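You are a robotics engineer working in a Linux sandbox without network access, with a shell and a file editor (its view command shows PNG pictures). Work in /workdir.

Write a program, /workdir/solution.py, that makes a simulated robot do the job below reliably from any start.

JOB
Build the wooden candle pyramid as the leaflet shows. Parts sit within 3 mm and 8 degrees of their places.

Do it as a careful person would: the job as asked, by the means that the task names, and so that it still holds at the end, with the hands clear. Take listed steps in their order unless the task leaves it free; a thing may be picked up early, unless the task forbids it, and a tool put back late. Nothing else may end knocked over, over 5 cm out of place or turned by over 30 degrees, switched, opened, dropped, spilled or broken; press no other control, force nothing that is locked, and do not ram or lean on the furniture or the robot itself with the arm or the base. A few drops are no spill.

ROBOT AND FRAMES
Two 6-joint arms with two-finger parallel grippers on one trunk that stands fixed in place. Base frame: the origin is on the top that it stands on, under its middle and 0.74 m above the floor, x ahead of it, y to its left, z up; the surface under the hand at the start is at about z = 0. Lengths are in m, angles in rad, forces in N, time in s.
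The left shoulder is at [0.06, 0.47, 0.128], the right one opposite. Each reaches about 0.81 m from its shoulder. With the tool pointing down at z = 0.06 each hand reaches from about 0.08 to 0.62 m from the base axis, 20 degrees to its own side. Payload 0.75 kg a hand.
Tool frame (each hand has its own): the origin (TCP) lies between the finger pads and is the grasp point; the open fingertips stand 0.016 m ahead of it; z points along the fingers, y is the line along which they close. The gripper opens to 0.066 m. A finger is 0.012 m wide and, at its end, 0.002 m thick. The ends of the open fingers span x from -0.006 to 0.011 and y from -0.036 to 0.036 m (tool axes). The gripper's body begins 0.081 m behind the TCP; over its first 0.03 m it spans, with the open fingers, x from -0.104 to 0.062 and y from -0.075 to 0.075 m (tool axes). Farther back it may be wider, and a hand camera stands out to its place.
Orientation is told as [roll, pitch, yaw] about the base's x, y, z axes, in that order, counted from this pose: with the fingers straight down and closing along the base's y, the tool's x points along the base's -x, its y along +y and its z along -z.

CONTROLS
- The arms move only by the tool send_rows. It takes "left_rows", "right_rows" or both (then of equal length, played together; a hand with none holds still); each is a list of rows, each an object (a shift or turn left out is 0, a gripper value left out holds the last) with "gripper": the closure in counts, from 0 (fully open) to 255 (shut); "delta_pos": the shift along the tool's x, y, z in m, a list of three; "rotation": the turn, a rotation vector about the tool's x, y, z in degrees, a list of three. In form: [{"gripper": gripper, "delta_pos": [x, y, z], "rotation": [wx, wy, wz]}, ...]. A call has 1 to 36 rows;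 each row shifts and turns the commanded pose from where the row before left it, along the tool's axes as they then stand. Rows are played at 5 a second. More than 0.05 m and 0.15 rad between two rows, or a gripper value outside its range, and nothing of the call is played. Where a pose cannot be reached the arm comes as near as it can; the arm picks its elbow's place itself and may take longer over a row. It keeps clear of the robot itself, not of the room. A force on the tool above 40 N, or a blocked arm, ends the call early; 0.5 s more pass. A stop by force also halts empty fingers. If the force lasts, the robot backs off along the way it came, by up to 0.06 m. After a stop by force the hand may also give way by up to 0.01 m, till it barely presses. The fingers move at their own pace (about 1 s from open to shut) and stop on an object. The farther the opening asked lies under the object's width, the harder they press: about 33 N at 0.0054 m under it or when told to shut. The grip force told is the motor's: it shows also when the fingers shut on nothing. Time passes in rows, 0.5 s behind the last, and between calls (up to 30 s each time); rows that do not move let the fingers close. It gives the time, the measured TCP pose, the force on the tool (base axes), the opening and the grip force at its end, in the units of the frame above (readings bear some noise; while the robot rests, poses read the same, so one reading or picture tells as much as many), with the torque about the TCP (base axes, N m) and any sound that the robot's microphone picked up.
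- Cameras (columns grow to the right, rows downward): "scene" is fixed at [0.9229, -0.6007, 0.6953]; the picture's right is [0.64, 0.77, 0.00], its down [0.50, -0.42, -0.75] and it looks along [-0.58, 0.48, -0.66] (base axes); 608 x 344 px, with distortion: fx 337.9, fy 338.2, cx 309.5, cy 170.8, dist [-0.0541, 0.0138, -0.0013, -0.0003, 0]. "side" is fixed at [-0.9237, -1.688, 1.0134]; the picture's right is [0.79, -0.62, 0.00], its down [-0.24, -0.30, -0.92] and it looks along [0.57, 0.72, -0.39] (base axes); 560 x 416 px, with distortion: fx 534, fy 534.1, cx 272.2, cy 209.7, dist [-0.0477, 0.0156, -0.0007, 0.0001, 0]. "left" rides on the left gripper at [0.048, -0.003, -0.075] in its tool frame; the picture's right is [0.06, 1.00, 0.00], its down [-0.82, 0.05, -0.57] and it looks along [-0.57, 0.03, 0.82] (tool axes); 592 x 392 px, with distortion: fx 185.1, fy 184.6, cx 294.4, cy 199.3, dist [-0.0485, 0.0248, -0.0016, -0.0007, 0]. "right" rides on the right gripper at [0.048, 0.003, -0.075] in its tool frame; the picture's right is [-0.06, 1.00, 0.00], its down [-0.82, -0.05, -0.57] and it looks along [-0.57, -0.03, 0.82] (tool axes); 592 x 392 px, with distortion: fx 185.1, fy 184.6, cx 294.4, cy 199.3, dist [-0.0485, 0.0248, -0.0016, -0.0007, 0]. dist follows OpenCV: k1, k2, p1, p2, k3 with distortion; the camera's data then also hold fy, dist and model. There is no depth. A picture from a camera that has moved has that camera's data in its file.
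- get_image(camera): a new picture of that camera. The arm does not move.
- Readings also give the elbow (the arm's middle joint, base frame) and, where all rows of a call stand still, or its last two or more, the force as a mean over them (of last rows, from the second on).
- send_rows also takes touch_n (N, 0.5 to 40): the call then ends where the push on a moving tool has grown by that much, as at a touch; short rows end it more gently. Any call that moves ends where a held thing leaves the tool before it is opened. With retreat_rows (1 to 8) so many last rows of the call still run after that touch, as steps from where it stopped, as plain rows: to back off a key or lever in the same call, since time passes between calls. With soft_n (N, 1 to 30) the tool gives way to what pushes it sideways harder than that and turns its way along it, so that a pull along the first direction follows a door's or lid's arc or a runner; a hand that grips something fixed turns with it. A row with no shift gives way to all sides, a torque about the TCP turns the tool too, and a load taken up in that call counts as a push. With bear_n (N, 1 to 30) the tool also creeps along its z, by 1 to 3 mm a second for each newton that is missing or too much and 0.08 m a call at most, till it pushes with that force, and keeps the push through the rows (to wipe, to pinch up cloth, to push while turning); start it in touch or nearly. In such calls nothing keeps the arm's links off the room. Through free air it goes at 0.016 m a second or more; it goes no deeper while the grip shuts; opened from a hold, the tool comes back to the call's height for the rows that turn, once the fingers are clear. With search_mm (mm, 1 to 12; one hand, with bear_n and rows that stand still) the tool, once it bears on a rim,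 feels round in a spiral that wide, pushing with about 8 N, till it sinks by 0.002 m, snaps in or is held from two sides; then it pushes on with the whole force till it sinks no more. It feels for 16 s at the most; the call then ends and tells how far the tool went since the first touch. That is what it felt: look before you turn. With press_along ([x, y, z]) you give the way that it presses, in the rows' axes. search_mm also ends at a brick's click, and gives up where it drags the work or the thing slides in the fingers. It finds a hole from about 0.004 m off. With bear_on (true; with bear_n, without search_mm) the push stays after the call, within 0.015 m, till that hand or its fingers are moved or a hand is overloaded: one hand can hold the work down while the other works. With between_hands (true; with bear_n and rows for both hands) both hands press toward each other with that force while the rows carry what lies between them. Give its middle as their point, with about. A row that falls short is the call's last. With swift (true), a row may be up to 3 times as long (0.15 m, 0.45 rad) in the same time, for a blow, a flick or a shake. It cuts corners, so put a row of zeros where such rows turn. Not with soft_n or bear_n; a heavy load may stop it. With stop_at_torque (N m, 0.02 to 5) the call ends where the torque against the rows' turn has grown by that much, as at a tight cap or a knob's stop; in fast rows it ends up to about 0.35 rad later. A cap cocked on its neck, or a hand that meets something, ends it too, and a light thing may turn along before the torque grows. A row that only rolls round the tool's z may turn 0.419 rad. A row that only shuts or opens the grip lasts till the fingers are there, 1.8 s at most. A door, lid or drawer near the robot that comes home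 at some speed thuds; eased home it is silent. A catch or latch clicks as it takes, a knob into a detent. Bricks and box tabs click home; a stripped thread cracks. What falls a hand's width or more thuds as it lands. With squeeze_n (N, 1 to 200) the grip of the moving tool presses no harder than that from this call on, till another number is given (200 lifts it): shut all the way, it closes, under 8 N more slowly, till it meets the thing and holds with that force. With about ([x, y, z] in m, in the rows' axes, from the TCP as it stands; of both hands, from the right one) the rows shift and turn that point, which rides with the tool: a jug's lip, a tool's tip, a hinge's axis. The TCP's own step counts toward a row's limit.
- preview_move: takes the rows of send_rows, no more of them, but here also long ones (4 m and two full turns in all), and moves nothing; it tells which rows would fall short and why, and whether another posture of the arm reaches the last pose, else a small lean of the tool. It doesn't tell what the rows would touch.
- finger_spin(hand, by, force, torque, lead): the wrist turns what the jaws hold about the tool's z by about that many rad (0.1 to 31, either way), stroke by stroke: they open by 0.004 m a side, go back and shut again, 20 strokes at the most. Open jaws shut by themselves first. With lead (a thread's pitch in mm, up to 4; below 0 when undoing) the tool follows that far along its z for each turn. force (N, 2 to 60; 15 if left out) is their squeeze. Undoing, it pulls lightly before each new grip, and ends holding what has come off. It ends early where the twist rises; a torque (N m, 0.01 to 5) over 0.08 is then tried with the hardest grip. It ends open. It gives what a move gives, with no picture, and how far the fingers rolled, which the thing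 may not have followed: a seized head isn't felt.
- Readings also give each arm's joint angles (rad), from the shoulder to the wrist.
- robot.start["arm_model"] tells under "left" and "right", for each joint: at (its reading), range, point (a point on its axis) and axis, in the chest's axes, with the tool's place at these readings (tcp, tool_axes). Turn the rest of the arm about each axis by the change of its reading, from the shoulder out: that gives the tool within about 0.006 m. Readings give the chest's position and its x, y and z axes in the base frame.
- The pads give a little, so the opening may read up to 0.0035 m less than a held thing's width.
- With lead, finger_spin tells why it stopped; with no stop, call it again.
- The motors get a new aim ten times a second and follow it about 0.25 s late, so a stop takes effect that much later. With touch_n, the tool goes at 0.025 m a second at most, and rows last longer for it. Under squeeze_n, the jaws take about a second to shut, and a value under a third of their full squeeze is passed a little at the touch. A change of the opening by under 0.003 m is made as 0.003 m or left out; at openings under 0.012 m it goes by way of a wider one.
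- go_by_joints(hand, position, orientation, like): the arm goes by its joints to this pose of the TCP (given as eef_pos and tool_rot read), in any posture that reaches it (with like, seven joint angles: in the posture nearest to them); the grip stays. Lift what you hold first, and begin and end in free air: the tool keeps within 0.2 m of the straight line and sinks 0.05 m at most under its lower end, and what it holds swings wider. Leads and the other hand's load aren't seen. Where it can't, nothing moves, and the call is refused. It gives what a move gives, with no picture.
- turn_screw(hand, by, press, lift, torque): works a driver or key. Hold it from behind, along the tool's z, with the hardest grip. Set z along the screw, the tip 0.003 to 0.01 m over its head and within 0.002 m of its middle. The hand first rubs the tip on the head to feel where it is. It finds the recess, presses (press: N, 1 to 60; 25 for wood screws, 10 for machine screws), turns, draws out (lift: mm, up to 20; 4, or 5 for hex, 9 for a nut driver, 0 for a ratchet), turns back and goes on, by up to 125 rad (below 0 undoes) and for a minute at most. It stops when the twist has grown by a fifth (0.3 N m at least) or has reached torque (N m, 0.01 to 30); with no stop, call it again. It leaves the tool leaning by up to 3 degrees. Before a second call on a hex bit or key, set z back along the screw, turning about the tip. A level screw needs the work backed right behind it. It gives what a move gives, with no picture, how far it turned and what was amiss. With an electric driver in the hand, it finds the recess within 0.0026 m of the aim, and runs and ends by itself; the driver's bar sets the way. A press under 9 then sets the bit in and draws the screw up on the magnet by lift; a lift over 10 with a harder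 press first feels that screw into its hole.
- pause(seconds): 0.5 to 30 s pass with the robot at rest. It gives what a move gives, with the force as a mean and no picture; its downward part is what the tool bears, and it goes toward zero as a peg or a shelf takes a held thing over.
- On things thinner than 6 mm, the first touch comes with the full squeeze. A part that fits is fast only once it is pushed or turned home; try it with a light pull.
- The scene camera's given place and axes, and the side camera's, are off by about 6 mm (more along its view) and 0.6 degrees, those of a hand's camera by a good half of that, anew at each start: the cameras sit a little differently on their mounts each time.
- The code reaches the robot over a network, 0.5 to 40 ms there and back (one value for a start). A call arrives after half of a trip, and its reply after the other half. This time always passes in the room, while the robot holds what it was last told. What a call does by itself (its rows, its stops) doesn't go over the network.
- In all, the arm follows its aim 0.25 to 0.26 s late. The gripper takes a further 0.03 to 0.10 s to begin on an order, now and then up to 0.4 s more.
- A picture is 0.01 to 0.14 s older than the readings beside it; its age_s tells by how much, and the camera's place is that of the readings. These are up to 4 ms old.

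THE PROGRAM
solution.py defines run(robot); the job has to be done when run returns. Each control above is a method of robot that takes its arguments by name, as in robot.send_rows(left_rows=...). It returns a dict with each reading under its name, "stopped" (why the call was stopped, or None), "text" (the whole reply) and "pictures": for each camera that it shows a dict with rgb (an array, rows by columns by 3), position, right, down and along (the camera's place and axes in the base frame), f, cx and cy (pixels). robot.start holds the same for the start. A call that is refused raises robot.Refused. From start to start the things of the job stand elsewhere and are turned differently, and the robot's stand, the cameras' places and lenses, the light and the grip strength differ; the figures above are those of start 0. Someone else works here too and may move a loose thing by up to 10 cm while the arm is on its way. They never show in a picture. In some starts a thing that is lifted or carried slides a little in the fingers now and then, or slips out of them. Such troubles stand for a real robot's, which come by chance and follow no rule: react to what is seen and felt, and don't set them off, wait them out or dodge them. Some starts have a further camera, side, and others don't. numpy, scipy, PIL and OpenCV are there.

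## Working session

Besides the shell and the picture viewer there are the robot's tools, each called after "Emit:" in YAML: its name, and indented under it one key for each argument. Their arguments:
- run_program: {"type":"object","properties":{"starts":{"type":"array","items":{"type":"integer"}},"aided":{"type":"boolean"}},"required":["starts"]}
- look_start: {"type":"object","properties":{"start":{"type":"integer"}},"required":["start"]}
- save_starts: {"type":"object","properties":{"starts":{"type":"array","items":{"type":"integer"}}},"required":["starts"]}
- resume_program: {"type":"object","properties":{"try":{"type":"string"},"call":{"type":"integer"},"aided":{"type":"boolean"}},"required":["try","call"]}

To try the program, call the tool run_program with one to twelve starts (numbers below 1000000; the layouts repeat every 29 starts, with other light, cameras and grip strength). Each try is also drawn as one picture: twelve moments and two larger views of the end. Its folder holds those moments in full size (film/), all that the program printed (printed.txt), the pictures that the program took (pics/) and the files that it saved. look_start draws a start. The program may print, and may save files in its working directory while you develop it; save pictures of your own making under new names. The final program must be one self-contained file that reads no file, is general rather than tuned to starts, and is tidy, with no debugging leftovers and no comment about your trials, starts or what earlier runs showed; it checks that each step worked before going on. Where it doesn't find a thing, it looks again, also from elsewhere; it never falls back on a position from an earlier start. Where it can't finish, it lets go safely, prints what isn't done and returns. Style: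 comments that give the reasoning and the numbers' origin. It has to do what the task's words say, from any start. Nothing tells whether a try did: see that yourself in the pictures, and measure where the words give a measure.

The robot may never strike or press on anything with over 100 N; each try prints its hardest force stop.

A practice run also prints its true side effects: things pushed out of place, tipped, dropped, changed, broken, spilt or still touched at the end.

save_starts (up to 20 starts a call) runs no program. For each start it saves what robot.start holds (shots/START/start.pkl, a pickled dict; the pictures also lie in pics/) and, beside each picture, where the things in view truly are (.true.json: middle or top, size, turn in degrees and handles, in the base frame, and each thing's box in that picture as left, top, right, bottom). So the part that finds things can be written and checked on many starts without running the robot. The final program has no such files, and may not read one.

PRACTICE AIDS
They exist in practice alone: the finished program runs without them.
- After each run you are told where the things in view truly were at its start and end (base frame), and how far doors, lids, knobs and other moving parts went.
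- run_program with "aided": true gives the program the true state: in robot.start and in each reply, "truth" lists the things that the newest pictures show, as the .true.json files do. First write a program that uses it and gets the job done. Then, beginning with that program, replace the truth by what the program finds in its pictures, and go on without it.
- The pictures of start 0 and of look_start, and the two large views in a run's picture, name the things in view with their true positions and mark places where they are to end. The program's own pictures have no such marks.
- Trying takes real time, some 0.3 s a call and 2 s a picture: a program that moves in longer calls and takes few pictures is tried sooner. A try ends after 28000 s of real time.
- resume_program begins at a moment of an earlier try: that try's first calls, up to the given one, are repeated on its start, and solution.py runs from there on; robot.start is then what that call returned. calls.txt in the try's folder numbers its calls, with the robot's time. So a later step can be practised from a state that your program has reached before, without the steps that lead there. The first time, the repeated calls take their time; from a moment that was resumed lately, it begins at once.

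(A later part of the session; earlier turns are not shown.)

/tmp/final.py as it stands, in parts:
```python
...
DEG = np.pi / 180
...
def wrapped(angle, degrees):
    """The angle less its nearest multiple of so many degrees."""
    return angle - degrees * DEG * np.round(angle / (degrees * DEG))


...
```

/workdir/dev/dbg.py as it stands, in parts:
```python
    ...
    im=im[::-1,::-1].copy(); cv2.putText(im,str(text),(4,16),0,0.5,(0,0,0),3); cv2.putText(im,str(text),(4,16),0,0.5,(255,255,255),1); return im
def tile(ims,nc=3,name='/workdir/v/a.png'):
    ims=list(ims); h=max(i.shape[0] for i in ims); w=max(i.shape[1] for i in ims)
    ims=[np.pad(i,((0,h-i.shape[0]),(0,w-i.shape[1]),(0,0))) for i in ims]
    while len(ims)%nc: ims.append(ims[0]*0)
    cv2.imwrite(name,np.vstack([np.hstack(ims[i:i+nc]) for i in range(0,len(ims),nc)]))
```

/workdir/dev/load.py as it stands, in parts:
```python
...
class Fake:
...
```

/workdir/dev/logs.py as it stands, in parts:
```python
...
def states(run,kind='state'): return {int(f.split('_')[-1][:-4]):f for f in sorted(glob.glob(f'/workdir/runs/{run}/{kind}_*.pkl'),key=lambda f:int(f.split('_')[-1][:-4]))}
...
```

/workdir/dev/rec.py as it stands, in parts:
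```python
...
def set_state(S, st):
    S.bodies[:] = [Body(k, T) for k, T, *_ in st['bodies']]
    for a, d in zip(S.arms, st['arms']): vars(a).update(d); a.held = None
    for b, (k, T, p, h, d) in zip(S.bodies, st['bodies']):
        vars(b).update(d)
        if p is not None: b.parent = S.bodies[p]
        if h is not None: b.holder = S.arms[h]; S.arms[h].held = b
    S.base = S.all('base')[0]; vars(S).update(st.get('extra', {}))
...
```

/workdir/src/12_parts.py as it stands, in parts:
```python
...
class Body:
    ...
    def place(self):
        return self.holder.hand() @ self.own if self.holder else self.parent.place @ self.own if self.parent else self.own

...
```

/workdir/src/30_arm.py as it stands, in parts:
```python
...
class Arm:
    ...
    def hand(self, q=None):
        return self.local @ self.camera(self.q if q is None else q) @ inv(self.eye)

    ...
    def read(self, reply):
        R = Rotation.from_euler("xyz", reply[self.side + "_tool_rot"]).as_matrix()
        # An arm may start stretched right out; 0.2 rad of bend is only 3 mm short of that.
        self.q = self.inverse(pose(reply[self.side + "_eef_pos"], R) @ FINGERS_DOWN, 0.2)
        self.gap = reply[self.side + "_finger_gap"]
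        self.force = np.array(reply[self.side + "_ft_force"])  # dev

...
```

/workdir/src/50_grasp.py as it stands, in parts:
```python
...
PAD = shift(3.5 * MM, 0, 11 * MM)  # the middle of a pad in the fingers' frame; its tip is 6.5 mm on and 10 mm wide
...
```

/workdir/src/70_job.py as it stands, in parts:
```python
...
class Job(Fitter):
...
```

Emit:
run_program:
  starts: [167,168,169,170,171,172,173,174,175,176]

```text
start 167: the program ran to its end; ended at 1882 s after 1061 calls; force stops 0; side effects: none; picture: runs/052_start167/film.png
truly, at the start (base frame, m): pyramid base middle [0.352, 0.081, 0.016], turned -95.0 degrees; wooden pillar middle [0.47, 0.43, 0.069], turned -90.0 degrees; red candle middle [0.41, 0.43, 0.043], turned -90.0 degrees; wooden pillar middle [0.47, 0.37, 0.069], turned -90.0 degrees; red candle middle [0.41, 0.37, 0.043], turned -90.0 degrees; wooden pillar middle [0.47, 0.31, 0.069], turned -90.0 degrees; red candle middle [0.41, 0.31, 0.043], turned -90.0 degrees; pyramid turntable middle [0.569, 0.463, 0.075], turned -63.0 degrees; little fir tree middle [0.182, 0.192, 0.026], turned -152.0 degrees; little snowman middle [0.326, 0.348, 0.026], turned -120.0 degrees; little bell middle [0.132, 0.29, 0.024], turned -149.0 degrees; three-armed yoke middle [0.301, -0.135, 0.007], turned -90.0 degrees; vane hub middle [0.211, -0.412, 0.024], turned -58.0 degrees; wooden vane middle [0.603, -0.218, 0.011], turned -25.0 degrees; wooden vane middle [0.432, -0.139, 0.027], turned 150.0 degrees; wooden vane middle [0.313, -0.355, 0.011], turned -175.0 degrees
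truly, at the end (base frame, m): pyramid base middle [0.352, 0.081, 0.016], turned -95.0 degrees; wooden pillar middle [0.323, 0.142, 0.079], turned -140.0 degrees; red candle middle [0.269, 0.087, 0.053], turned -95.0 degrees; wooden pillar middle [0.313, 0.025, 0.079], turned -80.0 degrees; red candle middle [0.399, 0.149, 0.053], turned 160.0 degrees; wooden pillar middle [0.42, 0.075, 0.079], turned -111.0 degrees; red candle middle [0.387, 0.005, 0.053], turned -94.0 degrees; pyramid turntable middle [0.352, 0.081, 0.093], turned -95.0 degrees; little fir tree middle [0.365, 0.054, 0.06], turned -82.0 degrees; little snowman middle [0.369, 0.105, 0.06], turned 85.0 degrees; little bell middle [0.322, 0.083, 0.058], turned -169.0 degrees; three-armed yoke middle [0.367, 0.079, 0.131], turned -95.0 degrees; vane hub middle [0.352, 0.08, 0.176], turned -95.0 degrees; wooden vane middle [0.407, 0.107, 0.189], turned 25.0 degrees; wooden vane middle [0.345, 0.02, 0.19], turned -97.0 degrees; wooden vane middle [0.402, 0.045, 0.189], turned -35.0 degrees
real 1866 pics 241 moves 1255 cpu 204 calls 1061 MB 400

start 168: the program ran to its end; ended at 1678 s after 952 calls; force stops 0; side effects: none; picture: runs/052_start168/film.png
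truly, at the start (base frame, m): pyramid base middle [0.297, 0.041, 0.016], turned -89.0 degrees; wooden pillar middle [0.475, 0.389, 0.069], turned -91.0 degrees; red candle middle [0.415, 0.39, 0.043], turned -91.0 degrees; wooden pillar middle [0.474, 0.329, 0.069], turned -91.0 degrees; red candle middle [0.414, 0.33, 0.043], turned -91.0 degrees; wooden pillar middle [0.473, 0.269, 0.069], turned -91.0 degrees; red candle middle [0.413, 0.27, 0.043], turned -91.0 degrees; pyramid turntable middle [0.295, 0.239, 0.075], turned 86.0 degrees; little fir tree middle [0.357, 0.331, 0.026], turned 63.0 degrees; little snowman middle [0.165, 0.332, 0.026], turned 142.0 degrees; little bell middle [0.208, 0.415, 0.024], turned -96.0 degrees; three-armed yoke middle [0.273, -0.184, 0.007], turned -89.0 degrees; vane hub middle [0.267, -0.325, 0.024], turned 149.0 degrees; wooden vane middle [0.568, -0.224, 0.011], turned -134.0 degrees; wooden vane middle [0.435, -0.149, 0.028], turned 150.0 degrees; wooden vane middle [0.353, -0.501, 0.011], turned -31.0 degrees
truly, at the end (base frame, m): pyramid base middle [0.297, 0.04, 0.016], turned -89.0 degrees; wooden pillar middle [0.262, 0.099, 0.079], turned -149.0 degrees; red candle middle [0.337, 0.113, 0.053], turned 166.0 degrees; wooden pillar middle [0.365, 0.041, 0.079], turned -104.0 degrees; red candle middle [0.214, 0.039, 0.053], turned -74.0 degrees; wooden pillar middle [0.264, -0.019, 0.079], turned -164.0 degrees; red candle middle [0.339, -0.031, 0.053], turned -161.0 degrees; pyramid turntable middle [0.297, 0.041, 0.093], turned 31.0 degrees; little fir tree middle [0.312, 0.015, 0.06], turned 171.0 degrees; little snowman middle [0.311, 0.067, 0.06], turned -65.0 degrees; little bell middle [0.266,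 0.04, 0.058], turned 101.0 degrees; three-armed yoke middle [0.289, 0.054, 0.131], turned 31.0 degrees; vane hub middle [0.296, 0.041, 0.176], turned 30.0 degrees; wooden vane middle [0.35, 0.011, 0.189], turned -30.0 degrees; wooden vane middle [0.243, 0.072, 0.189], turned 150.0 degrees; wooden vane middle [0.296, 0.102, 0.189], turned 90.0 degrees
real 1710 pics 226 moves 1124 cpu 178 calls 952 MB 397

start 169: the program ran to its end; ended at 1833 s after 1014 calls; force stops 0; side effects: none; picture: runs/052_start169/film.png
truly, at the start (base frame, m): pyramid base middle [0.369, 0.085, 0.016], turned -92.0 degrees; wooden pillar middle [0.404, 0.454, 0.069], turned -77.0 degrees; red candle middle [0.346, 0.44, 0.043], turned -77.0 degrees; wooden pillar middle [0.418, 0.395, 0.069], turned -77.0 degrees; red candle middle [0.36, 0.382, 0.043], turned -77.0 degrees; wooden pillar middle [0.432, 0.337, 0.069], turned -77.0 degrees; red candle middle [0.373, 0.323, 0.043], turned -77.0 degrees; pyramid turntable middle [0.23, 0.535, 0.075], turned -144.0 degrees; little fir tree middle [0.165, 0.219, 0.026], turned 130.0 degrees; little snowman middle [0.275, 0.436, 0.026], turned 132.0 degrees; little bell middle [0.473, 0.529, 0.024], turned -147.0 degrees; three-armed yoke middle [0.295, -0.12, 0.007], turned -97.0 degrees; vane hub middle [0.436, -0.408, 0.024], turned 126.0 degrees; wooden vane middle [0.45, -0.075, 0.026], turned 0.0 degrees; wooden vane middle [0.1, -0.05, 0.011], turned -76.0 degrees; wooden vane middle [0.56, -0.245, 0.011], turned 20.0 degrees
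truly, at the end (base frame, m): pyramid base middle [0.369, 0.085, 0.016], turned -92.0 degrees; wooden pillar middle [0.337, 0.145, 0.079], turned -123.0 degrees; red candle middle [0.286, 0.088, 0.053], turned -47.0 degrees; wooden pillar middle [0.333, 0.028, 0.079], turned -152.0 degrees; red candle middle [0.413, 0.156, 0.053], turned 178.0 degrees; wooden pillar middle [0.436, 0.083, 0.079], turned -77.0 degrees; red candle middle [0.407, 0.012, 0.053], turned -77.0 degrees; pyramid turntable middle [0.369, 0.085, 0.093], turned -92.0 degrees; little fir tree middle [0.383, 0.059, 0.06], turned -156.0 degrees; little snowman middle [0.385, 0.111, 0.06], turned -20.0 degrees; little bell middle [0.339, 0.087, 0.058], turned -89.0 degrees; three-armed yoke middle [0.384, 0.085, 0.131], turned -92.0 degrees; vane hub middle [0.368, 0.086, 0.176], turned -153.0 degrees; wooden vane middle [0.423, 0.113, 0.189], turned 27.0 degrees; wooden vane middle [0.372, 0.147, 0.189], turned 87.0 degrees; wooden vane middle [0.42, 0.052, 0.189], turned -33.0 degrees
Trying again: the hub is not where it was.
real 1801 pics 230 moves 1212 cpu 180 calls 1014 MB 396

start 170: the program ran to its end; ended at 1973 s after 1085 calls; force stops 0; side effects: none; picture: runs/052_start170/film.png
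truly, at the start (base frame, m): pyramid base middle [0.394, 0.022, 0.016], turned 92.0 degrees; wooden pillar middle [0.416, 0.387, 0.069], turned -85.0 degrees; red candle middle [0.356, 0.382, 0.043], turned -85.0 degrees; wooden pillar middle [0.42, 0.327, 0.069], turned -85.0 degrees; red candle middle [0.361, 0.322, 0.043], turned -85.0 degrees; wooden pillar middle [0.425, 0.267, 0.069], turned -85.0 degrees; red candle middle [0.365, 0.262, 0.043], turned -85.0 degrees; pyramid turntable middle [0.576, 0.4, 0.075], turned 165.0 degrees; little fir tree middle [0.302, 0.442, 0.026], turned 167.0 degrees; little snowman middle [0.224, 0.243, 0.026], turned 54.0 degrees; little bell middle [0.294, 0.319, 0.024], turned -103.0 degrees; three-armed yoke middle [0.3, -0.185, 0.007], turned -90.0 degrees; vane hub middle [0.19, -0.356, 0.024], turned 112.0 degrees; wooden vane middle [0.154, 0.028, 0.011], turned 21.0 degrees; wooden vane middle [0.603, -0.233, 0.011], turned -29.0 degrees; wooden vane middle [0.428, -0.148, 0.027], turned -127.0 degrees
truly, at the end (base frame, m): pyramid base middle [0.394, 0.022, 0.016], turned 92.0 degrees; wooden pillar middle [0.326, 0.019, 0.079], turned -133.0 degrees; red candle middle [0.349, 0.092, 0.053], turned -138.0 degrees; wooden pillar middle [0.425, 0.083, 0.079], turned -135.0 degrees; red candle middle [0.477, 0.025, 0.053], turned 107.0 degrees; wooden pillar middle [0.43, -0.035, 0.079], turned -88.0 degrees; red candle middle [0.355, -0.052, 0.053], turned -121.0 degrees; pyramid turntable middle [0.394, 0.022, 0.093], turned 93.0 degrees; little fir tree middle [0.378, 0.047, 0.06], turned -129.0 degrees; little snowman middle [0.38, -0.005, 0.06], turned 69.0 degrees; little bell middle [0.425, 0.024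, 0.058], turned 83.0 degrees; three-armed yoke middle [0.402, 0.035, 0.131], turned -27.0 degrees; vane hub middle [0.394, 0.022, 0.176], turned 92.0 degrees; wooden vane middle [0.341, -0.01, 0.189], turned -148.0 degrees; wooden vane middle [0.392, 0.083, 0.189], turned 92.0 degrees; wooden vane middle [0.395, -0.039, 0.189], turned -89.0 degrees
Trying again: the left arm can't reach.
real 1908 pics 246 moves 1297 cpu 184 calls 1085 MB 393

start 171: the program ran to its end; ended at 1923 s after 1066 calls; force stops 0; side effects: none; picture: runs/052_start171/film.png
truly, at the start (base frame, m): pyramid base middle [0.333, 0.019, 0.016], turned -90.0 degrees; wooden pillar middle [0.431, 0.395, 0.069], turned -105.0 degrees; red candle middle [0.373, 0.411, 0.043], turned -105.0 degrees; wooden pillar middle [0.415, 0.337, 0.069], turned -105.0 degrees; red candle middle [0.357, 0.353, 0.043], turned -105.0 degrees; wooden pillar middle [0.399, 0.28, 0.069], turned -105.0 degrees; red candle middle [0.341, 0.295, 0.043], turned -105.0 degrees; pyramid turntable middle [0.144, 0.217, 0.075], turned -51.0 degrees; little fir tree middle [0.529, 0.427, 0.026], turned -119.0 degrees; little snowman middle [0.28, 0.242, 0.026], turned 0.0 degrees; little bell middle [0.278, 0.332, 0.024], turned 115.0 degrees; three-armed yoke middle [0.3, -0.185, 0.007], turned -90.0 degrees; vane hub middle [0.203, -0.362, 0.024], turned -1.0 degrees; wooden vane middle [0.45, -0.125, 0.026], turned 0.0 degrees; wooden vane middle [0.533, -0.183, 0.011], turned 122.0 degrees; wooden vane middle [0.382, -0.42, 0.012], turned 26.0 degrees
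truly, at the end (base frame, m): pyramid base middle [0.333, 0.019, 0.016], turned -90.0 degrees; wooden pillar middle [0.401, 0.019, 0.079], turned -120.0 degrees; red candle middle [0.374, -0.053, 0.053], turned 60.0 degrees; wooden pillar middle [0.299, -0.04, 0.079], turned -180.0 degrees; red candle middle [0.375, 0.091, 0.053], turned 150.0 degrees; wooden pillar middle [0.299, 0.077, 0.079], turned -136.0 degrees; red candle middle [0.25, 0.019, 0.053], turned -75.0 degrees; pyramid turntable middle [0.333, 0.019, 0.093], turned 29.0 degrees; little fir tree middle [0.348, -0.008, 0.06], turned 30.0 degrees; little snowman middle [0.349, 0.044, 0.06], turned -119.0 degrees; little bell middle [0.303, 0.019, 0.058], turned 53.0 degrees; three-armed yoke middle [0.325, 0.005, 0.131], turned 150.0 degrees; vane hub middle [0.333, 0.019, 0.176], turned 150.0 degrees; wooden vane middle [0.386, -0.012, 0.189], turned -30.0 degrees; wooden vane middle [0.279, -0.011, 0.189], turned -151.0 degrees; wooden vane middle [0.334, 0.08, 0.189], turned 89.0 degrees
Trying again: the vane is not where it was.
real 1860 pics 251 moves 1244 cpu 194 calls 1066 MB 398

start 172: the program ran to its end; ended at 1934 s after 1085 calls; force stops 0; side effects: none; picture: runs/052_start172/film.png
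truly, at the start (base frame, m): pyramid base middle [0.338, -0.084, 0.016], turned -92.0 degrees; wooden pillar middle [0.47, 0.28, 0.069], turned -90.0 degrees; red candle middle [0.41, 0.28, 0.043], turned -90.0 degrees; wooden pillar middle [0.47, 0.22, 0.069], turned -90.0 degrees; red candle middle [0.41, 0.22, 0.043], turned -90.0 degrees; wooden pillar middle [0.47, 0.16, 0.069], turned -90.0 degrees; red candle middle [0.41, 0.16, 0.043], turned -90.0 degrees; pyramid turntable middle [0.166, 0.114, 0.075], turned -12.0 degrees; little fir tree middle [0.431, 0.343, 0.026], turned 80.0 degrees; little snowman middle [0.231, 0.35, 0.026], turned -64.0 degrees; little bell middle [0.321, 0.28, 0.024], turned -40.0 degrees; three-armed yoke middle [0.301, -0.285, 0.007], turned -90.0 degrees; vane hub middle [0.306, -0.422, 0.024], turned 107.0 degrees; wooden vane middle [0.1, -0.063, 0.011], turned 114.0 degrees; wooden vane middle [0.197, -0.269, 0.011], turned 42.0 degrees; wooden vane middle [0.438, -0.358, 0.021], turned -163.0 degrees
truly, at the end (base frame, m): pyramid base middle [0.338, -0.085, 0.016], turned -92.0 degrees; wooden pillar middle [0.306, -0.025, 0.079], turned -121.0 degrees; red candle middle [0.382, -0.014, 0.053], turned -135.0 degrees; wooden pillar middle [0.406, -0.087, 0.079], turned -92.0 degrees; red candle middle [0.255, -0.082, 0.053], turned -92.0 degrees; wooden pillar middle [0.302, -0.143, 0.079], turned -33.0 degrees; red candle middle [0.378, -0.158, 0.053], turned -28.0 degrees; pyramid turntable middle [0.338, -0.085, 0.093], turned -90.0 degrees; little fir tree middle [0.353, -0.111, 0.06], turned 11.0 degrees; little snowman middle [0.353, -0.059, 0.06], turned 86.0 degrees; little bell middle [0.307, -0.084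, 0.058], turned -144.0 degrees; three-armed yoke middle [0.33, -0.097, 0.131], turned 148.0 degrees; vane hub middle [0.337, -0.085, 0.176], turned 28.0 degrees; wooden vane middle [0.392, -0.057, 0.189], turned 28.0 degrees; wooden vane middle [0.335, -0.146, 0.189], turned -92.0 degrees; wooden vane middle [0.283, -0.113, 0.189], turned -152.0 degrees
real 1938 pics 235 moves 1320 cpu 196 calls 1085 MB 397

start 173: the program ran to its end; ended at 1822 s after 1019 calls; force stops 0; side effects: none; picture: runs/052_start173/film.png
truly, at the start (base frame, m): pyramid base middle [0.311, 0.084, 0.016], turned 89.0 degrees; wooden pillar middle [0.379, 0.469, 0.069], turned -84.0 degrees; red candle middle [0.319, 0.463, 0.043], turned -84.0 degrees; wooden pillar middle [0.385, 0.41, 0.069], turned -84.0 degrees; red candle middle [0.325, 0.404, 0.043], turned -84.0 degrees; wooden pillar middle [0.391, 0.35, 0.069], turned -84.0 degrees; red candle middle [0.331, 0.344, 0.043], turned -84.0 degrees; pyramid turntable middle [0.05, 0.254, 0.075], turned -75.0 degrees; little fir tree middle [0.309, 0.228, 0.026], turned -69.0 degrees; little snowman middle [0.254, 0.493, 0.026], turned -47.0 degrees; little bell middle [0.253, 0.339, 0.024], turned 80.0 degrees; three-armed yoke middle [0.185, -0.174, 0.007], turned 79.0 degrees; vane hub middle [0.151, -0.321, 0.024], turned -65.0 degrees; wooden vane middle [0.399, -0.455, 0.011], turned -77.0 degrees; wooden vane middle [0.4, -0.125, 0.026], turned 0.0 degrees; wooden vane middle [0.529, -0.192, 0.011], turned -25.0 degrees
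truly, at the end (base frame, m): pyramid base middle [0.311, 0.083, 0.016], turned 89.0 degrees; wooden pillar middle [0.243, 0.084, 0.079], turned -149.0 degrees; red candle middle [0.271, 0.156, 0.053], turned -60.0 degrees; wooden pillar middle [0.346, 0.142, 0.079], turned -151.0 degrees; red candle middle [0.269, 0.011, 0.053], turned 180.0 degrees; wooden pillar middle [0.345, 0.024, 0.079], turned -105.0 degrees; red candle middle [0.395, 0.082, 0.053], turned -61.0 degrees; pyramid turntable middle [0.312, 0.083, 0.093], turned -31.0 degrees; little fir tree middle [0.297, 0.109, 0.06], turned 155.0 degrees; little snowman middle [0.296, 0.057, 0.06], turned 73.0 degrees; little bell middle [0.342, 0.082, 0.058], turned -143.0 degrees; three-armed yoke middle [0.297, 0.083, 0.131], turned 89.0 degrees; vane hub middle [0.311, 0.083, 0.176], turned 30.0 degrees; wooden vane middle [0.312, 0.144, 0.189], turned 90.0 degrees; wooden vane middle [0.365, 0.113, 0.189], turned 30.0 degrees; wooden vane middle [0.364, 0.052, 0.189], turned -30.0 degrees
real 1859 pics 236 moves 1269 cpu 182 calls 1019 MB 398

start 174: the program ran to its end; ended at 1882 s after 1032 calls; force stops 0; side effects: none; picture: runs/052_start174/film.png
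truly, at the start (base frame, m): pyramid base middle [0.336, 0.025, 0.016], turned -92.0 degrees; wooden pillar middle [0.383, 0.437, 0.069], turned -55.0 degrees; red candle middle [0.333, 0.403, 0.043], turned -55.0 degrees; wooden pillar middle [0.417, 0.387, 0.069], turned -55.0 degrees; red candle middle [0.367, 0.353, 0.043], turned -55.0 degrees; wooden pillar middle [0.451, 0.338, 0.069], turned -55.0 degrees; red candle middle [0.401, 0.304, 0.043], turned -55.0 degrees; pyramid turntable middle [0.055, 0.179, 0.075], turned -84.0 degrees; little fir tree middle [0.468, 0.21, 0.026], turned 101.0 degrees; little snowman middle [0.169, 0.22, 0.026], turned -24.0 degrees; little bell middle [0.088, 0.264, 0.024], turned 156.0 degrees; three-armed yoke middle [0.3, -0.179, 0.007], turned -89.0 degrees; vane hub middle [0.228, -0.411, 0.024], turned -108.0 degrees; wooden vane middle [0.45, -0.125, 0.026], turned 0.0 degrees; wooden vane middle [0.56, -0.209, 0.011], turned -40.0 degrees; wooden vane middle [0.591, -0.29, 0.011], turned -24.0 degrees
truly, at the end (base frame, m): pyramid base middle [0.336, 0.025, 0.016], turned -92.0 degrees; wooden pillar middle [0.304, 0.085, 0.079], turned -107.0 degrees; red candle middle [0.253, 0.028, 0.053], turned -57.0 degrees; wooden pillar middle [0.3, -0.033, 0.079], turned -137.0 degrees; red candle middle [0.381, 0.095, 0.053], turned -137.0 degrees; wooden pillar middle [0.404, 0.022, 0.079], turned -63.0 degrees; red candle middle [0.376, -0.049, 0.053], turned 161.0 degrees; pyramid turntable middle [0.337, 0.025, 0.093], turned -92.0 degrees; little fir tree middle [0.351, -0.002, 0.06], turned -126.0 degrees; little snowman middle [0.353, 0.051, 0.06], turned 31.0 degrees; little bell middle [0.306, 0.026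, 0.058], turned 61.0 degrees; three-armed yoke middle [0.352, 0.025, 0.131], turned -92.0 degrees; vane hub middle [0.336, 0.025, 0.176], turned 149.0 degrees; wooden vane middle [0.39, 0.055, 0.189], turned 29.0 degrees; wooden vane middle [0.285, 0.058, 0.19], turned 146.0 degrees; wooden vane middle [0.389, -0.007, 0.189], turned -31.0 degrees
real 1882 pics 239 moves 1274 cpu 207 calls 1032 MB 415

start 175: the program ran to its end; ended at 1902 s after 1064 calls; force stops 0; side effects: none; picture: runs/052_start175/film.png
truly, at the start (base frame, m): pyramid base middle [0.316, 0.066, 0.016], turned -94.0 degrees; wooden pillar middle [0.395, 0.457, 0.069], turned -86.0 degrees; red candle middle [0.335, 0.452, 0.043], turned -86.0 degrees; wooden pillar middle [0.4, 0.397, 0.069], turned -86.0 degrees; red candle middle [0.34, 0.392, 0.043], turned -86.0 degrees; wooden pillar middle [0.404, 0.337, 0.069], turned -86.0 degrees; red candle middle [0.344, 0.332, 0.043], turned -86.0 degrees; pyramid turntable middle [0.09, 0.294, 0.075], turned 97.0 degrees; little fir tree middle [0.161, 0.145, 0.026], turned 7.0 degrees; little snowman middle [0.25, 0.244, 0.026], turned 76.0 degrees; little bell middle [0.261, 0.547, 0.024], turned -142.0 degrees; three-armed yoke middle [0.25, -0.135, 0.007], turned -90.0 degrees; vane hub middle [0.169, -0.351, 0.024], turned 69.0 degrees; wooden vane middle [0.147, -0.072, 0.011], turned 40.0 degrees; wooden vane middle [-0.014, -0.094, 0.011], turned 163.0 degrees; wooden vane middle [0.293, -0.359, 0.011], turned 102.0 degrees
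truly, at the end (base frame, m): pyramid base middle [0.316, 0.066, 0.016], turned -94.0 degrees; wooden pillar middle [0.286, 0.127, 0.079], turned -140.0 degrees; red candle middle [0.233, 0.072, 0.053], turned -17.0 degrees; wooden pillar middle [0.278, 0.01, 0.079], turned -170.0 degrees; red candle middle [0.363, 0.135, 0.053], turned -124.0 degrees; wooden pillar middle [0.384, 0.061, 0.079], turned -94.0 degrees; red candle middle [0.352, -0.008, 0.053], turned -169.0 degrees; pyramid turntable middle [0.316, 0.066, 0.093], turned 147.0 degrees; little fir tree middle [0.329, 0.04, 0.06], turned -10.0 degrees; little snowman middle [0.332, 0.091, 0.06], turned 161.0 degrees; little bell middle [0.286, 0.068, 0.058], turned -115.0 degrees; three-armed yoke middle [0.331, 0.064, 0.131], turned -94.0 degrees; vane hub middle [0.316, 0.066, 0.176], turned -93.0 degrees; wooden vane middle [0.312, 0.005, 0.189], turned -93.0 degrees; wooden vane middle [0.265, 0.1, 0.189], turned 147.0 degrees; wooden vane middle [0.37, 0.093, 0.189], turned 27.0 degrees
real 1951 pics 240 moves 1372 cpu 186 calls 1064 MB 398

start 176: the program ran to its end; ended at 2135 s after 1160 calls; force stops 0; side effects: none; picture: runs/052_start176/film.png
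truly, at the start (base frame, m): pyramid base middle [0.351, 0.088, 0.016], turned -91.0 degrees; wooden pillar middle [0.426, 0.427, 0.069], turned -86.0 degrees; red candle middle [0.367, 0.423, 0.043], turned -86.0 degrees; wooden pillar middle [0.431, 0.367, 0.069], turned -86.0 degrees; red candle middle [0.371, 0.363, 0.043], turned -86.0 degrees; wooden pillar middle [0.435, 0.307, 0.069], turned -86.0 degrees; red candle middle [0.375, 0.303, 0.043], turned -86.0 degrees; pyramid turntable middle [0.312, 0.545, 0.075], turned 90.0 degrees; little fir tree middle [0.52, 0.51, 0.026], turned 154.0 degrees; little snowman middle [0.278, 0.412, 0.026], turned -22.0 degrees; little bell middle [0.21, 0.354, 0.024], turned 97.0 degrees; three-armed yoke middle [0.296, -0.152, 0.007], turned -91.0 degrees; vane hub middle [0.285, -0.29, 0.024], turned 177.0 degrees; wooden vane middle [0.45, -0.075, 0.026], turned 0.0 degrees; wooden vane middle [0.45, -0.125, 0.026], turned 0.0 degrees; wooden vane middle [0.053, -0.198, 0.011], turned -107.0 degrees
truly, at the end (base frame, m): pyramid base middle [0.351, 0.088, 0.016], turned -91.0 degrees; wooden pillar middle [0.317, 0.148, 0.079], turned -136.0 degrees; red candle middle [0.268, 0.089, 0.053], turned -75.0 degrees; wooden pillar middle [0.316, 0.03, 0.079], turned -166.0 degrees; red candle middle [0.393, 0.16, 0.053], turned 179.0 degrees; wooden pillar middle [0.419, 0.088, 0.079], turned -90.0 degrees; red candle middle [0.392, 0.016, 0.053], turned -162.0 degrees; pyramid turntable middle [0.351, 0.088, 0.093], turned 29.0 degrees; little fir tree middle [0.366, 0.062, 0.06], turned -87.0 degrees; little snowman middle [0.367, 0.115, 0.06], turned -173.0 degrees; little bell middle [0.321, 0.088, 0.058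], turned -99.0 degrees; three-armed yoke middle [0.367, 0.088, 0.131], turned -91.0 degrees; vane hub middle [0.351, 0.088, 0.176], turned -91.0 degrees; wooden vane middle [0.405, 0.118, 0.189], turned 29.0 degrees; wooden vane middle [0.403, 0.057, 0.189], turned -31.0 degrees; wooden vane middle [0.35, 0.027, 0.189], turned -91.0 degrees
Trying again: the hub is not where it was.
Trying again: the vane is not where it was.
Trying again: the vane is not where it was.
real 2138 pics 272 moves 1486 cpu 209 calls 1160 MB 401
```

```bash
cd /workdir && ./rep 052 300; for s in 167 168 169 170 171 172 173 174 175 176; do grep -c "pyramid is built" runs/052_start$s/printed.txt; done | tr '\n' ' '; cat > /tmp/ends.py <<'E'
import sys,glob,cv2,numpy as np
ims=[]
for d in sorted(glob.glob(f'/workdir/runs/{sys.argv[1]}_start*')):
    f=sorted(glob.glob(d+'/film/*'))
    ims.append((d,f))
print(ims[0][1][-4:])
E
python3 /tmp/ends.py 052
```

```text
start167 S83 ..4.. belL @250:TURN41.8l=41.1 pilL(83) ..11.. vanR> @835:TURN60l=57.7 vanL>(75) vanR> staL @1025:TURN-11.2r=-11.9 BUILT
start168 S82 ..4.. snoL @234:TURN-48.1l=-47.9 ..15.. staL @919:TURN-57.4l=-58.2 BUILT
start169 S82 ..4.. belL @232:TURN47.6l=47.4 ..8.. hubR [553 hub LOST] <found hub 0 [0.367 -0.432 -0.000]> ..8.. staL @980:TURN-45.5l=-46.5 BUILT
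start170 S82 ..4.. treL @239:TURN-15r=-14.7 ..4.. canL [416 left arm can't reach] ..9.. vanR> @898:TURN90r=85.7 vanR>(80) staL @1034:TURN-26.5l=-28.3 @1053:TURN1.75l=0.583 BUILT
start171 S83 ..4.. belL @233:TURN60.1l=57.9 @251:TURN2.17r=1.13 pilL(77) ..12.. vanR vanR>v vanL [894 vane LOST] <found vane 0 [0.159 0.240 0.005]> @908:TURN-60l=-59.5 vanL>(132) staL @1033:TURN-59.1l=-60.1 BUILT
start172 S82 ..4.. snoL @235:TURN-55.2r=-54 ..9.. vanR @646:TURN-60r=-59.2 vanRv vanR>(100) vanR> @805:TURN30l=26.6 vanR>(78) ..3.. staL @1053:TURN-2.18l=-3.31 BUILT
start173 S83 ..4.. treL @240:TURN-2.14l=-2.38 ..15.. staL @984:TURN-29.2r=-29.5 BUILT
start174 S83 ..4.. snoL @234:TURN-59.3l=-59.3 ..3.. pilL canLv canL>(80) ..11.. staL @998:TURN-43.3l=-43.1 BUILT
start175 S83 ..4.. snoL @238:TURN-60.8l=-59.8 ..13.. vanR> vanRv vanR>(83) staL @1028:TURN-49r=-48.4 BUILT
start176 S82 ..4.. belL @255:TURN43.1l=40.1 @273:TURN3.03l=2.95 pilL(79) pilL pilL canL(78) ..4.. hubR [634 hub LOST] <found hub 0 [0.319 -0.327 -0.000]> hubR vanR vanRv vanR>(85) ..3.. vanL [920 vane LOST] vanR>(88) vanR [1002 vane LOST] <found vane 0 [0.268 -0.175 0.005]> vanR>(74) staL @1126:TURN-31.3l=-3
0 0 0 0 0 0 0 0 0 0 ['/workdir/runs/052_start167/film/08_1042s.png', '/workdir/runs/052_start167/film/09_1290s.png', '/workdir/runs/052_start167/film/10_1526s.png', '/workdir/runs/052_start167/film/11_1882s.png']
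```

```bash
cd /workdir && cat > ends <<'E'
#!/usr/bin/env python3
# ends RUN -> v/a.png: the pyramid in the last large scene view of each try
import sys,glob,cv2,numpy as np,re
ims=[]
for d in sorted(glob.glob(f'/workdir/runs/{sys.argv[1]}_start*')):
    im=cv2.imread(sorted(glob.glob(d+'/film/*'))[-1]); h,w=im.shape[:2]
    b,g,r=im.astype(int).transpose(2,0,1); red=((r>120)&(g<0.42*r)&(b<0.45*r)).astype(np.float32); red[:,:w//4]=0; red[:,3*w//4:]=0; red[int(h*.8):]=0
    y,x=np.unravel_index(cv2.GaussianBlur(red,(0,0),w/40).argmax(),red.shape); s=int(w*0.11)
    c=cv2.resize(cv2.getRectSubPix(im,(2*s,2*s),(float(x),float(y-s*0.25))),(320,320),interpolation=cv2.INTER_CUBIC)
    cv2.putText(c,d.split('start')[-1],(4,18),0,0.6,(255,255,255),2); ims.append(c)
while len(ims)%5: ims.append(ims[0]*0)
cv2.imwrite('/workdir/v/a.png',np.vstack([np.hstack(ims[i:i+5]) for i in range(0,len(ims),5)]))
E
chmod +x ends && ./ends 052 && echo ok; ./show 052_start170 '.' 170 395 425 | grep -v audit | head -20;  ./show 052_start176 'pick|down!|meet|TROU|found|confirm|track|SEATED' 150 895 1040 | head -40
```

```text
ok
398  track candle 1 0.58 34 0.58 34 [0.1 -0.3 0.9 3.0 -3.8 -2.6] -0.00132
402  track candle 2 0.671 49.4 0.671 49.4 [-0.5 0.3 -0.3 0.8 0.9 2.0] 0.000563
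406  at grasp [-0.7 -0.8 -0.1 2.2 -3.3 0.1]
407  shut 12.5 13.4
410  grip candle 0.675 56.1 [1.1 -0.0 -1.9 -1.3 -27.6 1.0]
413  insert candle left 1.95 [-0.6 1.0 0.5 -0.6 1.6 1.4]
415  grip candle 0.683 59 [1.0 0.1 0.1 -10.6 -90.8 -14.8]
416  TROUBLE the left arm can't reach
418  insert candle left 1.55 [-1.2 0.8 0.8 0.6 1.4 -1.3]
420  grip candle 0.658 59.1 [0.0 -0.1 -0.8 -0.4 5.7 -0.5]
424  sight bas 0.64/316 can 0.58/98 offset [0.6 1.0 16.9 -1.5 3.3 -2.6] grip [1.3 0.8 -2.0 0.1 3.5 0.0] parent [0.0 0.1 -0.1 -3.1 -2.0 2.4]
910  SEATED vane [0.6 -0.2 0.2 -11.9 36.9 4.1]
910  pick vane left 20 [9.0 0.0 11.4] 7.7
915  track vane 1 0.423 123 0.423 123 [-3.0 17.5 0.2 24.5 -29.2 -128.0] -7.35
920  track vane 2 0.224 107 0.224 107 [-0.8 -2.0 4.4 -28.9 44.7 17.8] 0.984
920  TROUBLE the vane is not where it was
935  confirm vane 0.364 281
935  pick vane right 114 [76.0 -3.0 6.4] 2.6
938  track vane 1 0.673 71 0.673 71 [-0.4 0.9 0.8 1.0 -6.1 7.0] 0.403
942  track vane 2 0.681 70.5 0.681 70.5 [-0.1 0.4 -0.3 -19.7 -5.9 9.5] 0.55
954  meet [0.249 -0.104 0.153] 20
957  track vane 1 0.705 129 0.705 129 [-2.6 -0.8 -1.6 -11.1 11.0 -21.6] -1.24
961  track vane 2 0.8 72 0.8 72 [1.0 0.6 0.6 13.9 -10.7 20.7] 1.18
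998  SEATED vane [0.8 -0.2 0.8 -5.0 40.0 2.4]
998  pick vane right 23.9 [11.0 -1.5 12.1] 7.7
1002  track vane 1 0.203 114 0.203 114 [1.6 2.5 -2.4 -55.4 -32.8 18.1] 1.09
1002  TROUBLE the vane is not where it was
1015  confirm vane 0.29 321
1015  found vane 0 [0.268 -0.175 0.005] [0.2 -1.0 0.1]
1015  pick vane right 117 [66.1 -6.8 4.4] 2.6
1017  track vane 1 0.805 123 0.805 123 [-0.1 0.3 -0.1 -4.1 -5.6 -6.4] -0.366
1021  track vane 2 0.701 119 0.701 119 [-0.2 -0.4 0.1 -2.3 4.4 6.2] 0.352
1030  meet [0.205 -0.145 0.291] 20
1033  track vane 1 0.723 131 0.723 131 [-1.2 1.0 -2.5 29.6 -4.5 4.9] 0.279
1037  track vane 2 0.694 78.3 0.694 78.3 [0.6 -0.7 -1.3 7.6 -10.2 7.5] 0.428
```

View /workdir/v/a.png

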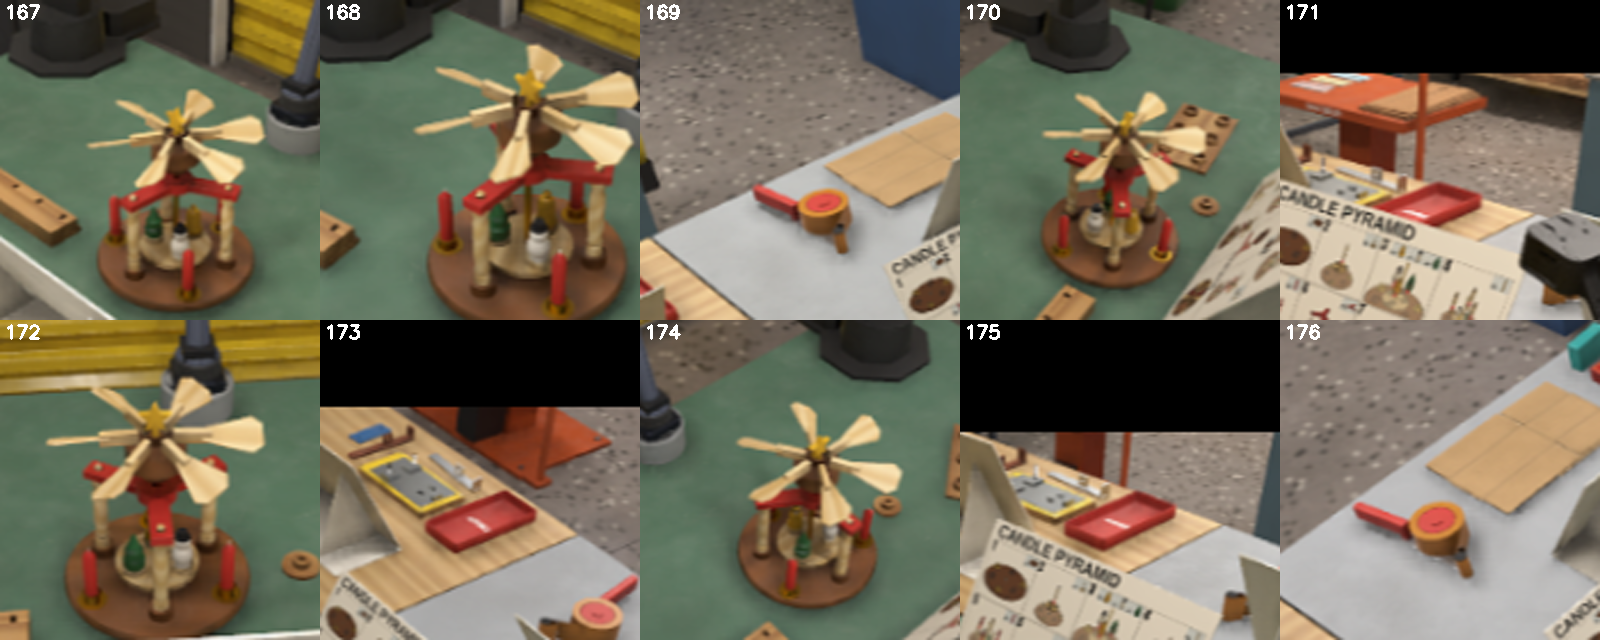

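```bash
cd /workdir && grep -H "down! vane" -A4 runs/05[0-2]_*/notes.txt runs/049_*/notes.txt runs/046_*/notes.txt | grep -E "down!|pick" | sed 's/runs.//; s/.notes.txt//' | awk '{print $1,$3,$4,$5,$6,$7,$8,$9,$10}' | uniq | head -40;  ./show 052_start176 'pick|down!|meet|TROU|found' 150 680 900 | head -30
```

```text
050_start160:876 down! vane      
050_start160-884 pick vane left 10 [9.0 0.0 10.9] 7.7
051_start160:596 down! vane      
051_start160-603 pick vane right 50 [9.0 0.0 9.8] 7.7
052_start171:884 down! vane      
052_start171-891 pick vane left 20 [9.0 0.0 11.4] 7.7
052_start172:681 down! vane      
052_start172-689 pick vane right 117 [66.1 -6.8 4.4] 2.6
052_start175:911 down! vane      
052_start175-917 pick vane right 117 [61.9 -6.8 4.4] 2.6
052_start176:741 down! vane      
052_start176-747 pick vane right 110 [76.8 -2.5 6.8] 2.6
049_start158:923 down! vane      
049_start158-930 pick vane left 20 [9.0 0.0 11.4] 7.7
049_start160:876 down! vane      
049_start163:1001 down! vane      
049_start163-1009 pick vane right 40 [9.0 0.0 11.8] 7.7
049_start164:881 down! vane      
049_start164-888 pick vane right 117 [61.9 -6.8 4.4] 2.6
046_start147:688 down! vane      
046_start147-695 pick vane right 110 [76.8 -2.5 6.8] 2.6
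046_start150:939 down! vane      
046_start153:667 down! vane      
046_start153-673 pick vane left 10 [9.0 0.0 10.9] 7.7
046_start153:1007 down! vane      
687  pick vane right 40 [9.0 0.0 11.8] 7.7
724  pick vane right 50 [9.0 0.0 11.6] 7.7
741  down! vane
747  pick vane right 110 [76.8 -2.5 6.8] 2.6
763  meet [0.162 0.103 0.176] 20
809  pick vane right 117 [66.1 -6.8 4.4] 2.6
827  meet [0.176 -0.062 0.255] 20
869  pick vane right 90 [18.5 -2.6 7.0] 14
```

```bash
cd /workdir && python3 - <<'E'
s=open('ends').read()
s=s.replace("red[int(h*.8):]=0\n","red[int(h*.8):]=0\n    red*=cv2.blur(((g>r+12)&(g>b+3)).astype(np.float32),(w//6,w//6))>0.25\n")
open('ends','w').write(s)
E
./ends 052; for r in 049 05[0-2]; do echo $r; grep -hE " turn hub| turned .* vanes ." runs/${r}_*/notes.txt | awk '/turn hub/{a=$5} /turned/{m=0;s=0;for(i=6;i<=NF;i++)s+=$i; s/=(NF-5); for(i=6;i<=NF;i++){d=$i-s; if(d*d>m*m)m=d}; if(NF>8) printf "%.0f:%.1f/%.1f  ", a,$4-a,m}'; echo; done
```

```text
049
60:-3.0/-1.2  -20:-0.7/-0.7  -90:-1.6/-1.0  57:-1.4/0.3  1:-1.1/0.5  -27:-1.0/0.6  59:0.3/0.5  -33:0.2/-0.8  -90:0.8/-0.5  77:-1.9/0.1  2:-1.1/0.5  -12:1.0/-0.4  60:-1.7/0.1  -20:-0.9/0.8  -5:-0.2/-0.2  
05[0-2]
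-33:-1.2/-1.1  1:-0.5/-0.4  -26:-0.1/-1.6  60:-2.3/-0.1  -11:-0.7/-1.8  -57:-0.8/0.3  -46:-1.0/0.2  90:-4.3/-2.2  -26:-1.8/-0.3  2:-1.2/0.9  -60:0.5/-1.1  -59:-1.0/-0.6  -2:-1.1/0.7  -29:-0.3/-1.4  -43:0.2/-1.8  -49:0.6/-0.4  -31:-1.1/-0.6  
```

View /workdir/v/a.png

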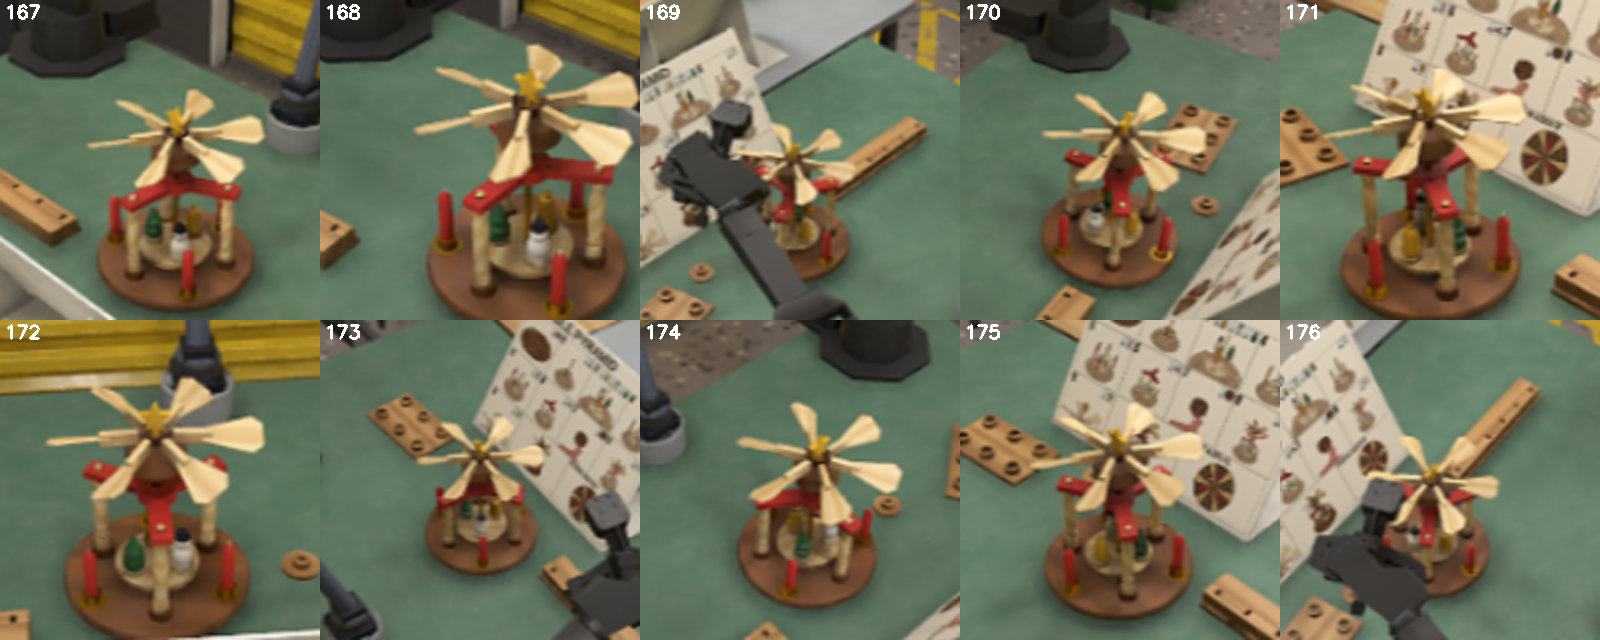

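```bash
cd /workdir && grep -n "def order" -B1 -A22 src/30_arm.py; cat > /tmp/t34.py <<'E'
exec(open('/workdir/dev/logs.py').read())
import re
for d in sorted(glob.glob('/workdir/runs/052_start*'))+sorted(glob.glob('/workdir/runs/049_start16[1-6]')):
    run=d.split('/')[-1]; N=open(d+'/notes.txt').read().split('\n'); todo=[]
    for l in N:
        w=l.split()
        if w[2:4]==['turn','hub']: a,side=float(w[4]),w[5]
        if w[2:4]==['at','grasp']: g=int(w[0])
        if w[2:3]==['turned'] and len(w)>6: todo.append((g,int(w[0]),a,side,float(w[3])))
    L=pickle.load(open(d+'/log.pkl','rb')); st=pickle.load(open(states(run)[max(states(run))],'rb')); S=Job(Fake(st['start'])); set_state(S,st)
    E={e['n']:e for e in L['log']}
    for g,end,a,side,got in todo:
        arm=S.arms[side=='right']; arm.local=np.eye(4); out=[]
        for n in range(g+1,end-2):
            if E[n]['name']!='get_image':
                arm.read(E[n]['rep']); P=(arm.hand()@PAD)[:3,3]-S.base.place[:3,3]; out.append((np.arctan2(P[1],P[0]),np.hypot(*P[:2])*1e3,P[2]*1e3))
        o=np.array(out); ang=np.array([wrapped(x,360) for x in o[:,0]-o[0,0]])/DEG-a
        print(run[-3:],side[0],'%5.1f got %4.1f'%(a,got-a),'ang',ang[1:].round(1),'dz',(o[1:,2]-o[0,2]).round(1))
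E
python3 /tmp/t34.py
```

```text
86-
87:    def order(self, q, way):
88-        """What to command so that the joints come to q, moving in the directions `way` (-1 to 1 each).
89-
90-        Each joint sags under its load and sticks within a band of friction. Both were measured by stepping
91-        to and fro at many postures: in mrad, with the shoulder's load in N m from the links' weights."""
92-        elbow, wrist, tool = (np.einsum("...i,...i", T[..., :2, 3] - self.shoulder[:2], turn(2, q[..., 0])[..., :2, 0])
93-                              for T in self.frames(q))
94-        load = (7.6 * elbow + 8.5 * wrist + 4.0 * tool)[..., None]
95-        shoulder = np.eye(6)[1]
96-        sag = np.array([0, 1.5, 6.8, 0, 1.5, 0]) + 3.2 * load * shoulder
97-        band = np.array([2.3, 8.2, 7.2, 2.6, 3.6, 3.0]) + 1.6 * np.abs(load) * shoulder
98-        return q + (band * way - sag) * 1e-3 + self.trim
99-
100-    def sync(self):
101-        """Make the robot's commanded pose a known one, the one that holds the arm where it is."""
102-        self.trim = np.zeros(6)
103-        self.aim = self.order(self.q, 0)
104-        T = self.tool(self.aim) @ FINGERS_DOWN
105-        try:
106-            self.read(self.robot.go_by_joints(hand=self.side, position=T[:3, 3].tolist(),
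107-                                              orientation=Rotation.from_matrix(T[:3, :3]).as_euler("xyz").tolist()))
108-        except self.robot.Refused:
109-            self.aim = self.q
167 l  60.0 got -2.3 ang [ 4.6 -1.4 -1.6] dz [0.9 1.4 1.2]
167 r -11.2 got -0.7 ang [-4.9  1.2  1.1] dz [-1.7 -2.6 -2.8]
168 l -57.4 got -0.8 ang [-5.   0.8  0.8] dz [0.6 0.5 0.6]
169 l -45.5 got -1.0 ang [-5.1  0.9  0.6] dz [-1.6  0.2  0.1]
170 r  90.0 got -4.3 ang [ 3.4  3.1 -1.7 -1.7] dz [2.4 4.4 3.  3. ]
170 l -26.5 got -1.8 ang [-5.4  0.7  0.8] dz [-0.7 -1.6 -1.4]
170 l   1.8 got -1.2 ang [ 4.5 -1.4 -1.4] dz [-0.9 -0.3 -0.2]
171 l -60.0 got  0.5 ang [-4.3  1.9  2. ] dz [ 2.7 -0.2 -0.2]
171 l -59.1 got -1.0 ang [-4.9  0.8  0.8] dz [ 1.7 -1.8 -2.3]
172 l  30.0 got -3.4 ang [ 3.7 -2.1 -2.2] dz [ 0.  -3.7 -4. ]
172 l  -2.2 got -1.1 ang [-4.   1.8  1.5] dz [-3.5 -0.1 -0.1]
173 r -29.2 got -0.3 ang [-4.9  1.3  1.1] dz [ 0.6 -2.3 -2.3]
174 l -43.3 got  0.2 ang [-4.5  1.4  0.7] dz [-0.8 -1.5 -2. ]
175 r -49.0 got  0.6 ang [-4.8  1.6  0.8] dz [0.1 1.  0.6]
176 l -31.3 got -1.1 ang [-4.4  1.8  1.9] dz [ 0.7 -0.7 -0.7]
161 r  59.2 got  0.3 ang [ 4.9 -1.5 -1.7] dz [0.4 0.1 0. ]
162 r -33.2 got  0.2 ang [-4.5  1.6  1.3] dz [-1.3 -2.4 -2.4]
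163 l -90.0 got  0.8 ang [-4.4 -4.4  1.9  1.9] dz [-0.5 -0.3 -2.1 -2.2]
163 l  76.7 got -1.9 ang [ 4.8 -0.8 -1. ] dz [-0.2 -0.7 -1. ]
163 l   1.9 got -1.1 ang [ 4.2 -1.9 -2.2] dz [-1.1 -0.3 -0.6]
164 l  60.0 got -1.2 ang [ 4.2 -1.7 -2.2] dz [-1.5 -2.5 -3.3]
164 r -11.9 got  1.0 ang [-3.9  2.   1.9] dz [-0.3  0.4  0.5]
165 r  60.0 got -1.7 ang [ 4.2 -1.6 -1.6] dz [-0.5 -6.5 -6.5]
165 r -19.5 got -0.9 ang [-4.5  2.1  2. ] dz [-1.5 -0.5 -0.4]
166 l  -4.8 got -0.2 ang [-3.7  1.7  1.8] dz [-0.2 -0.4 -0. ]
```

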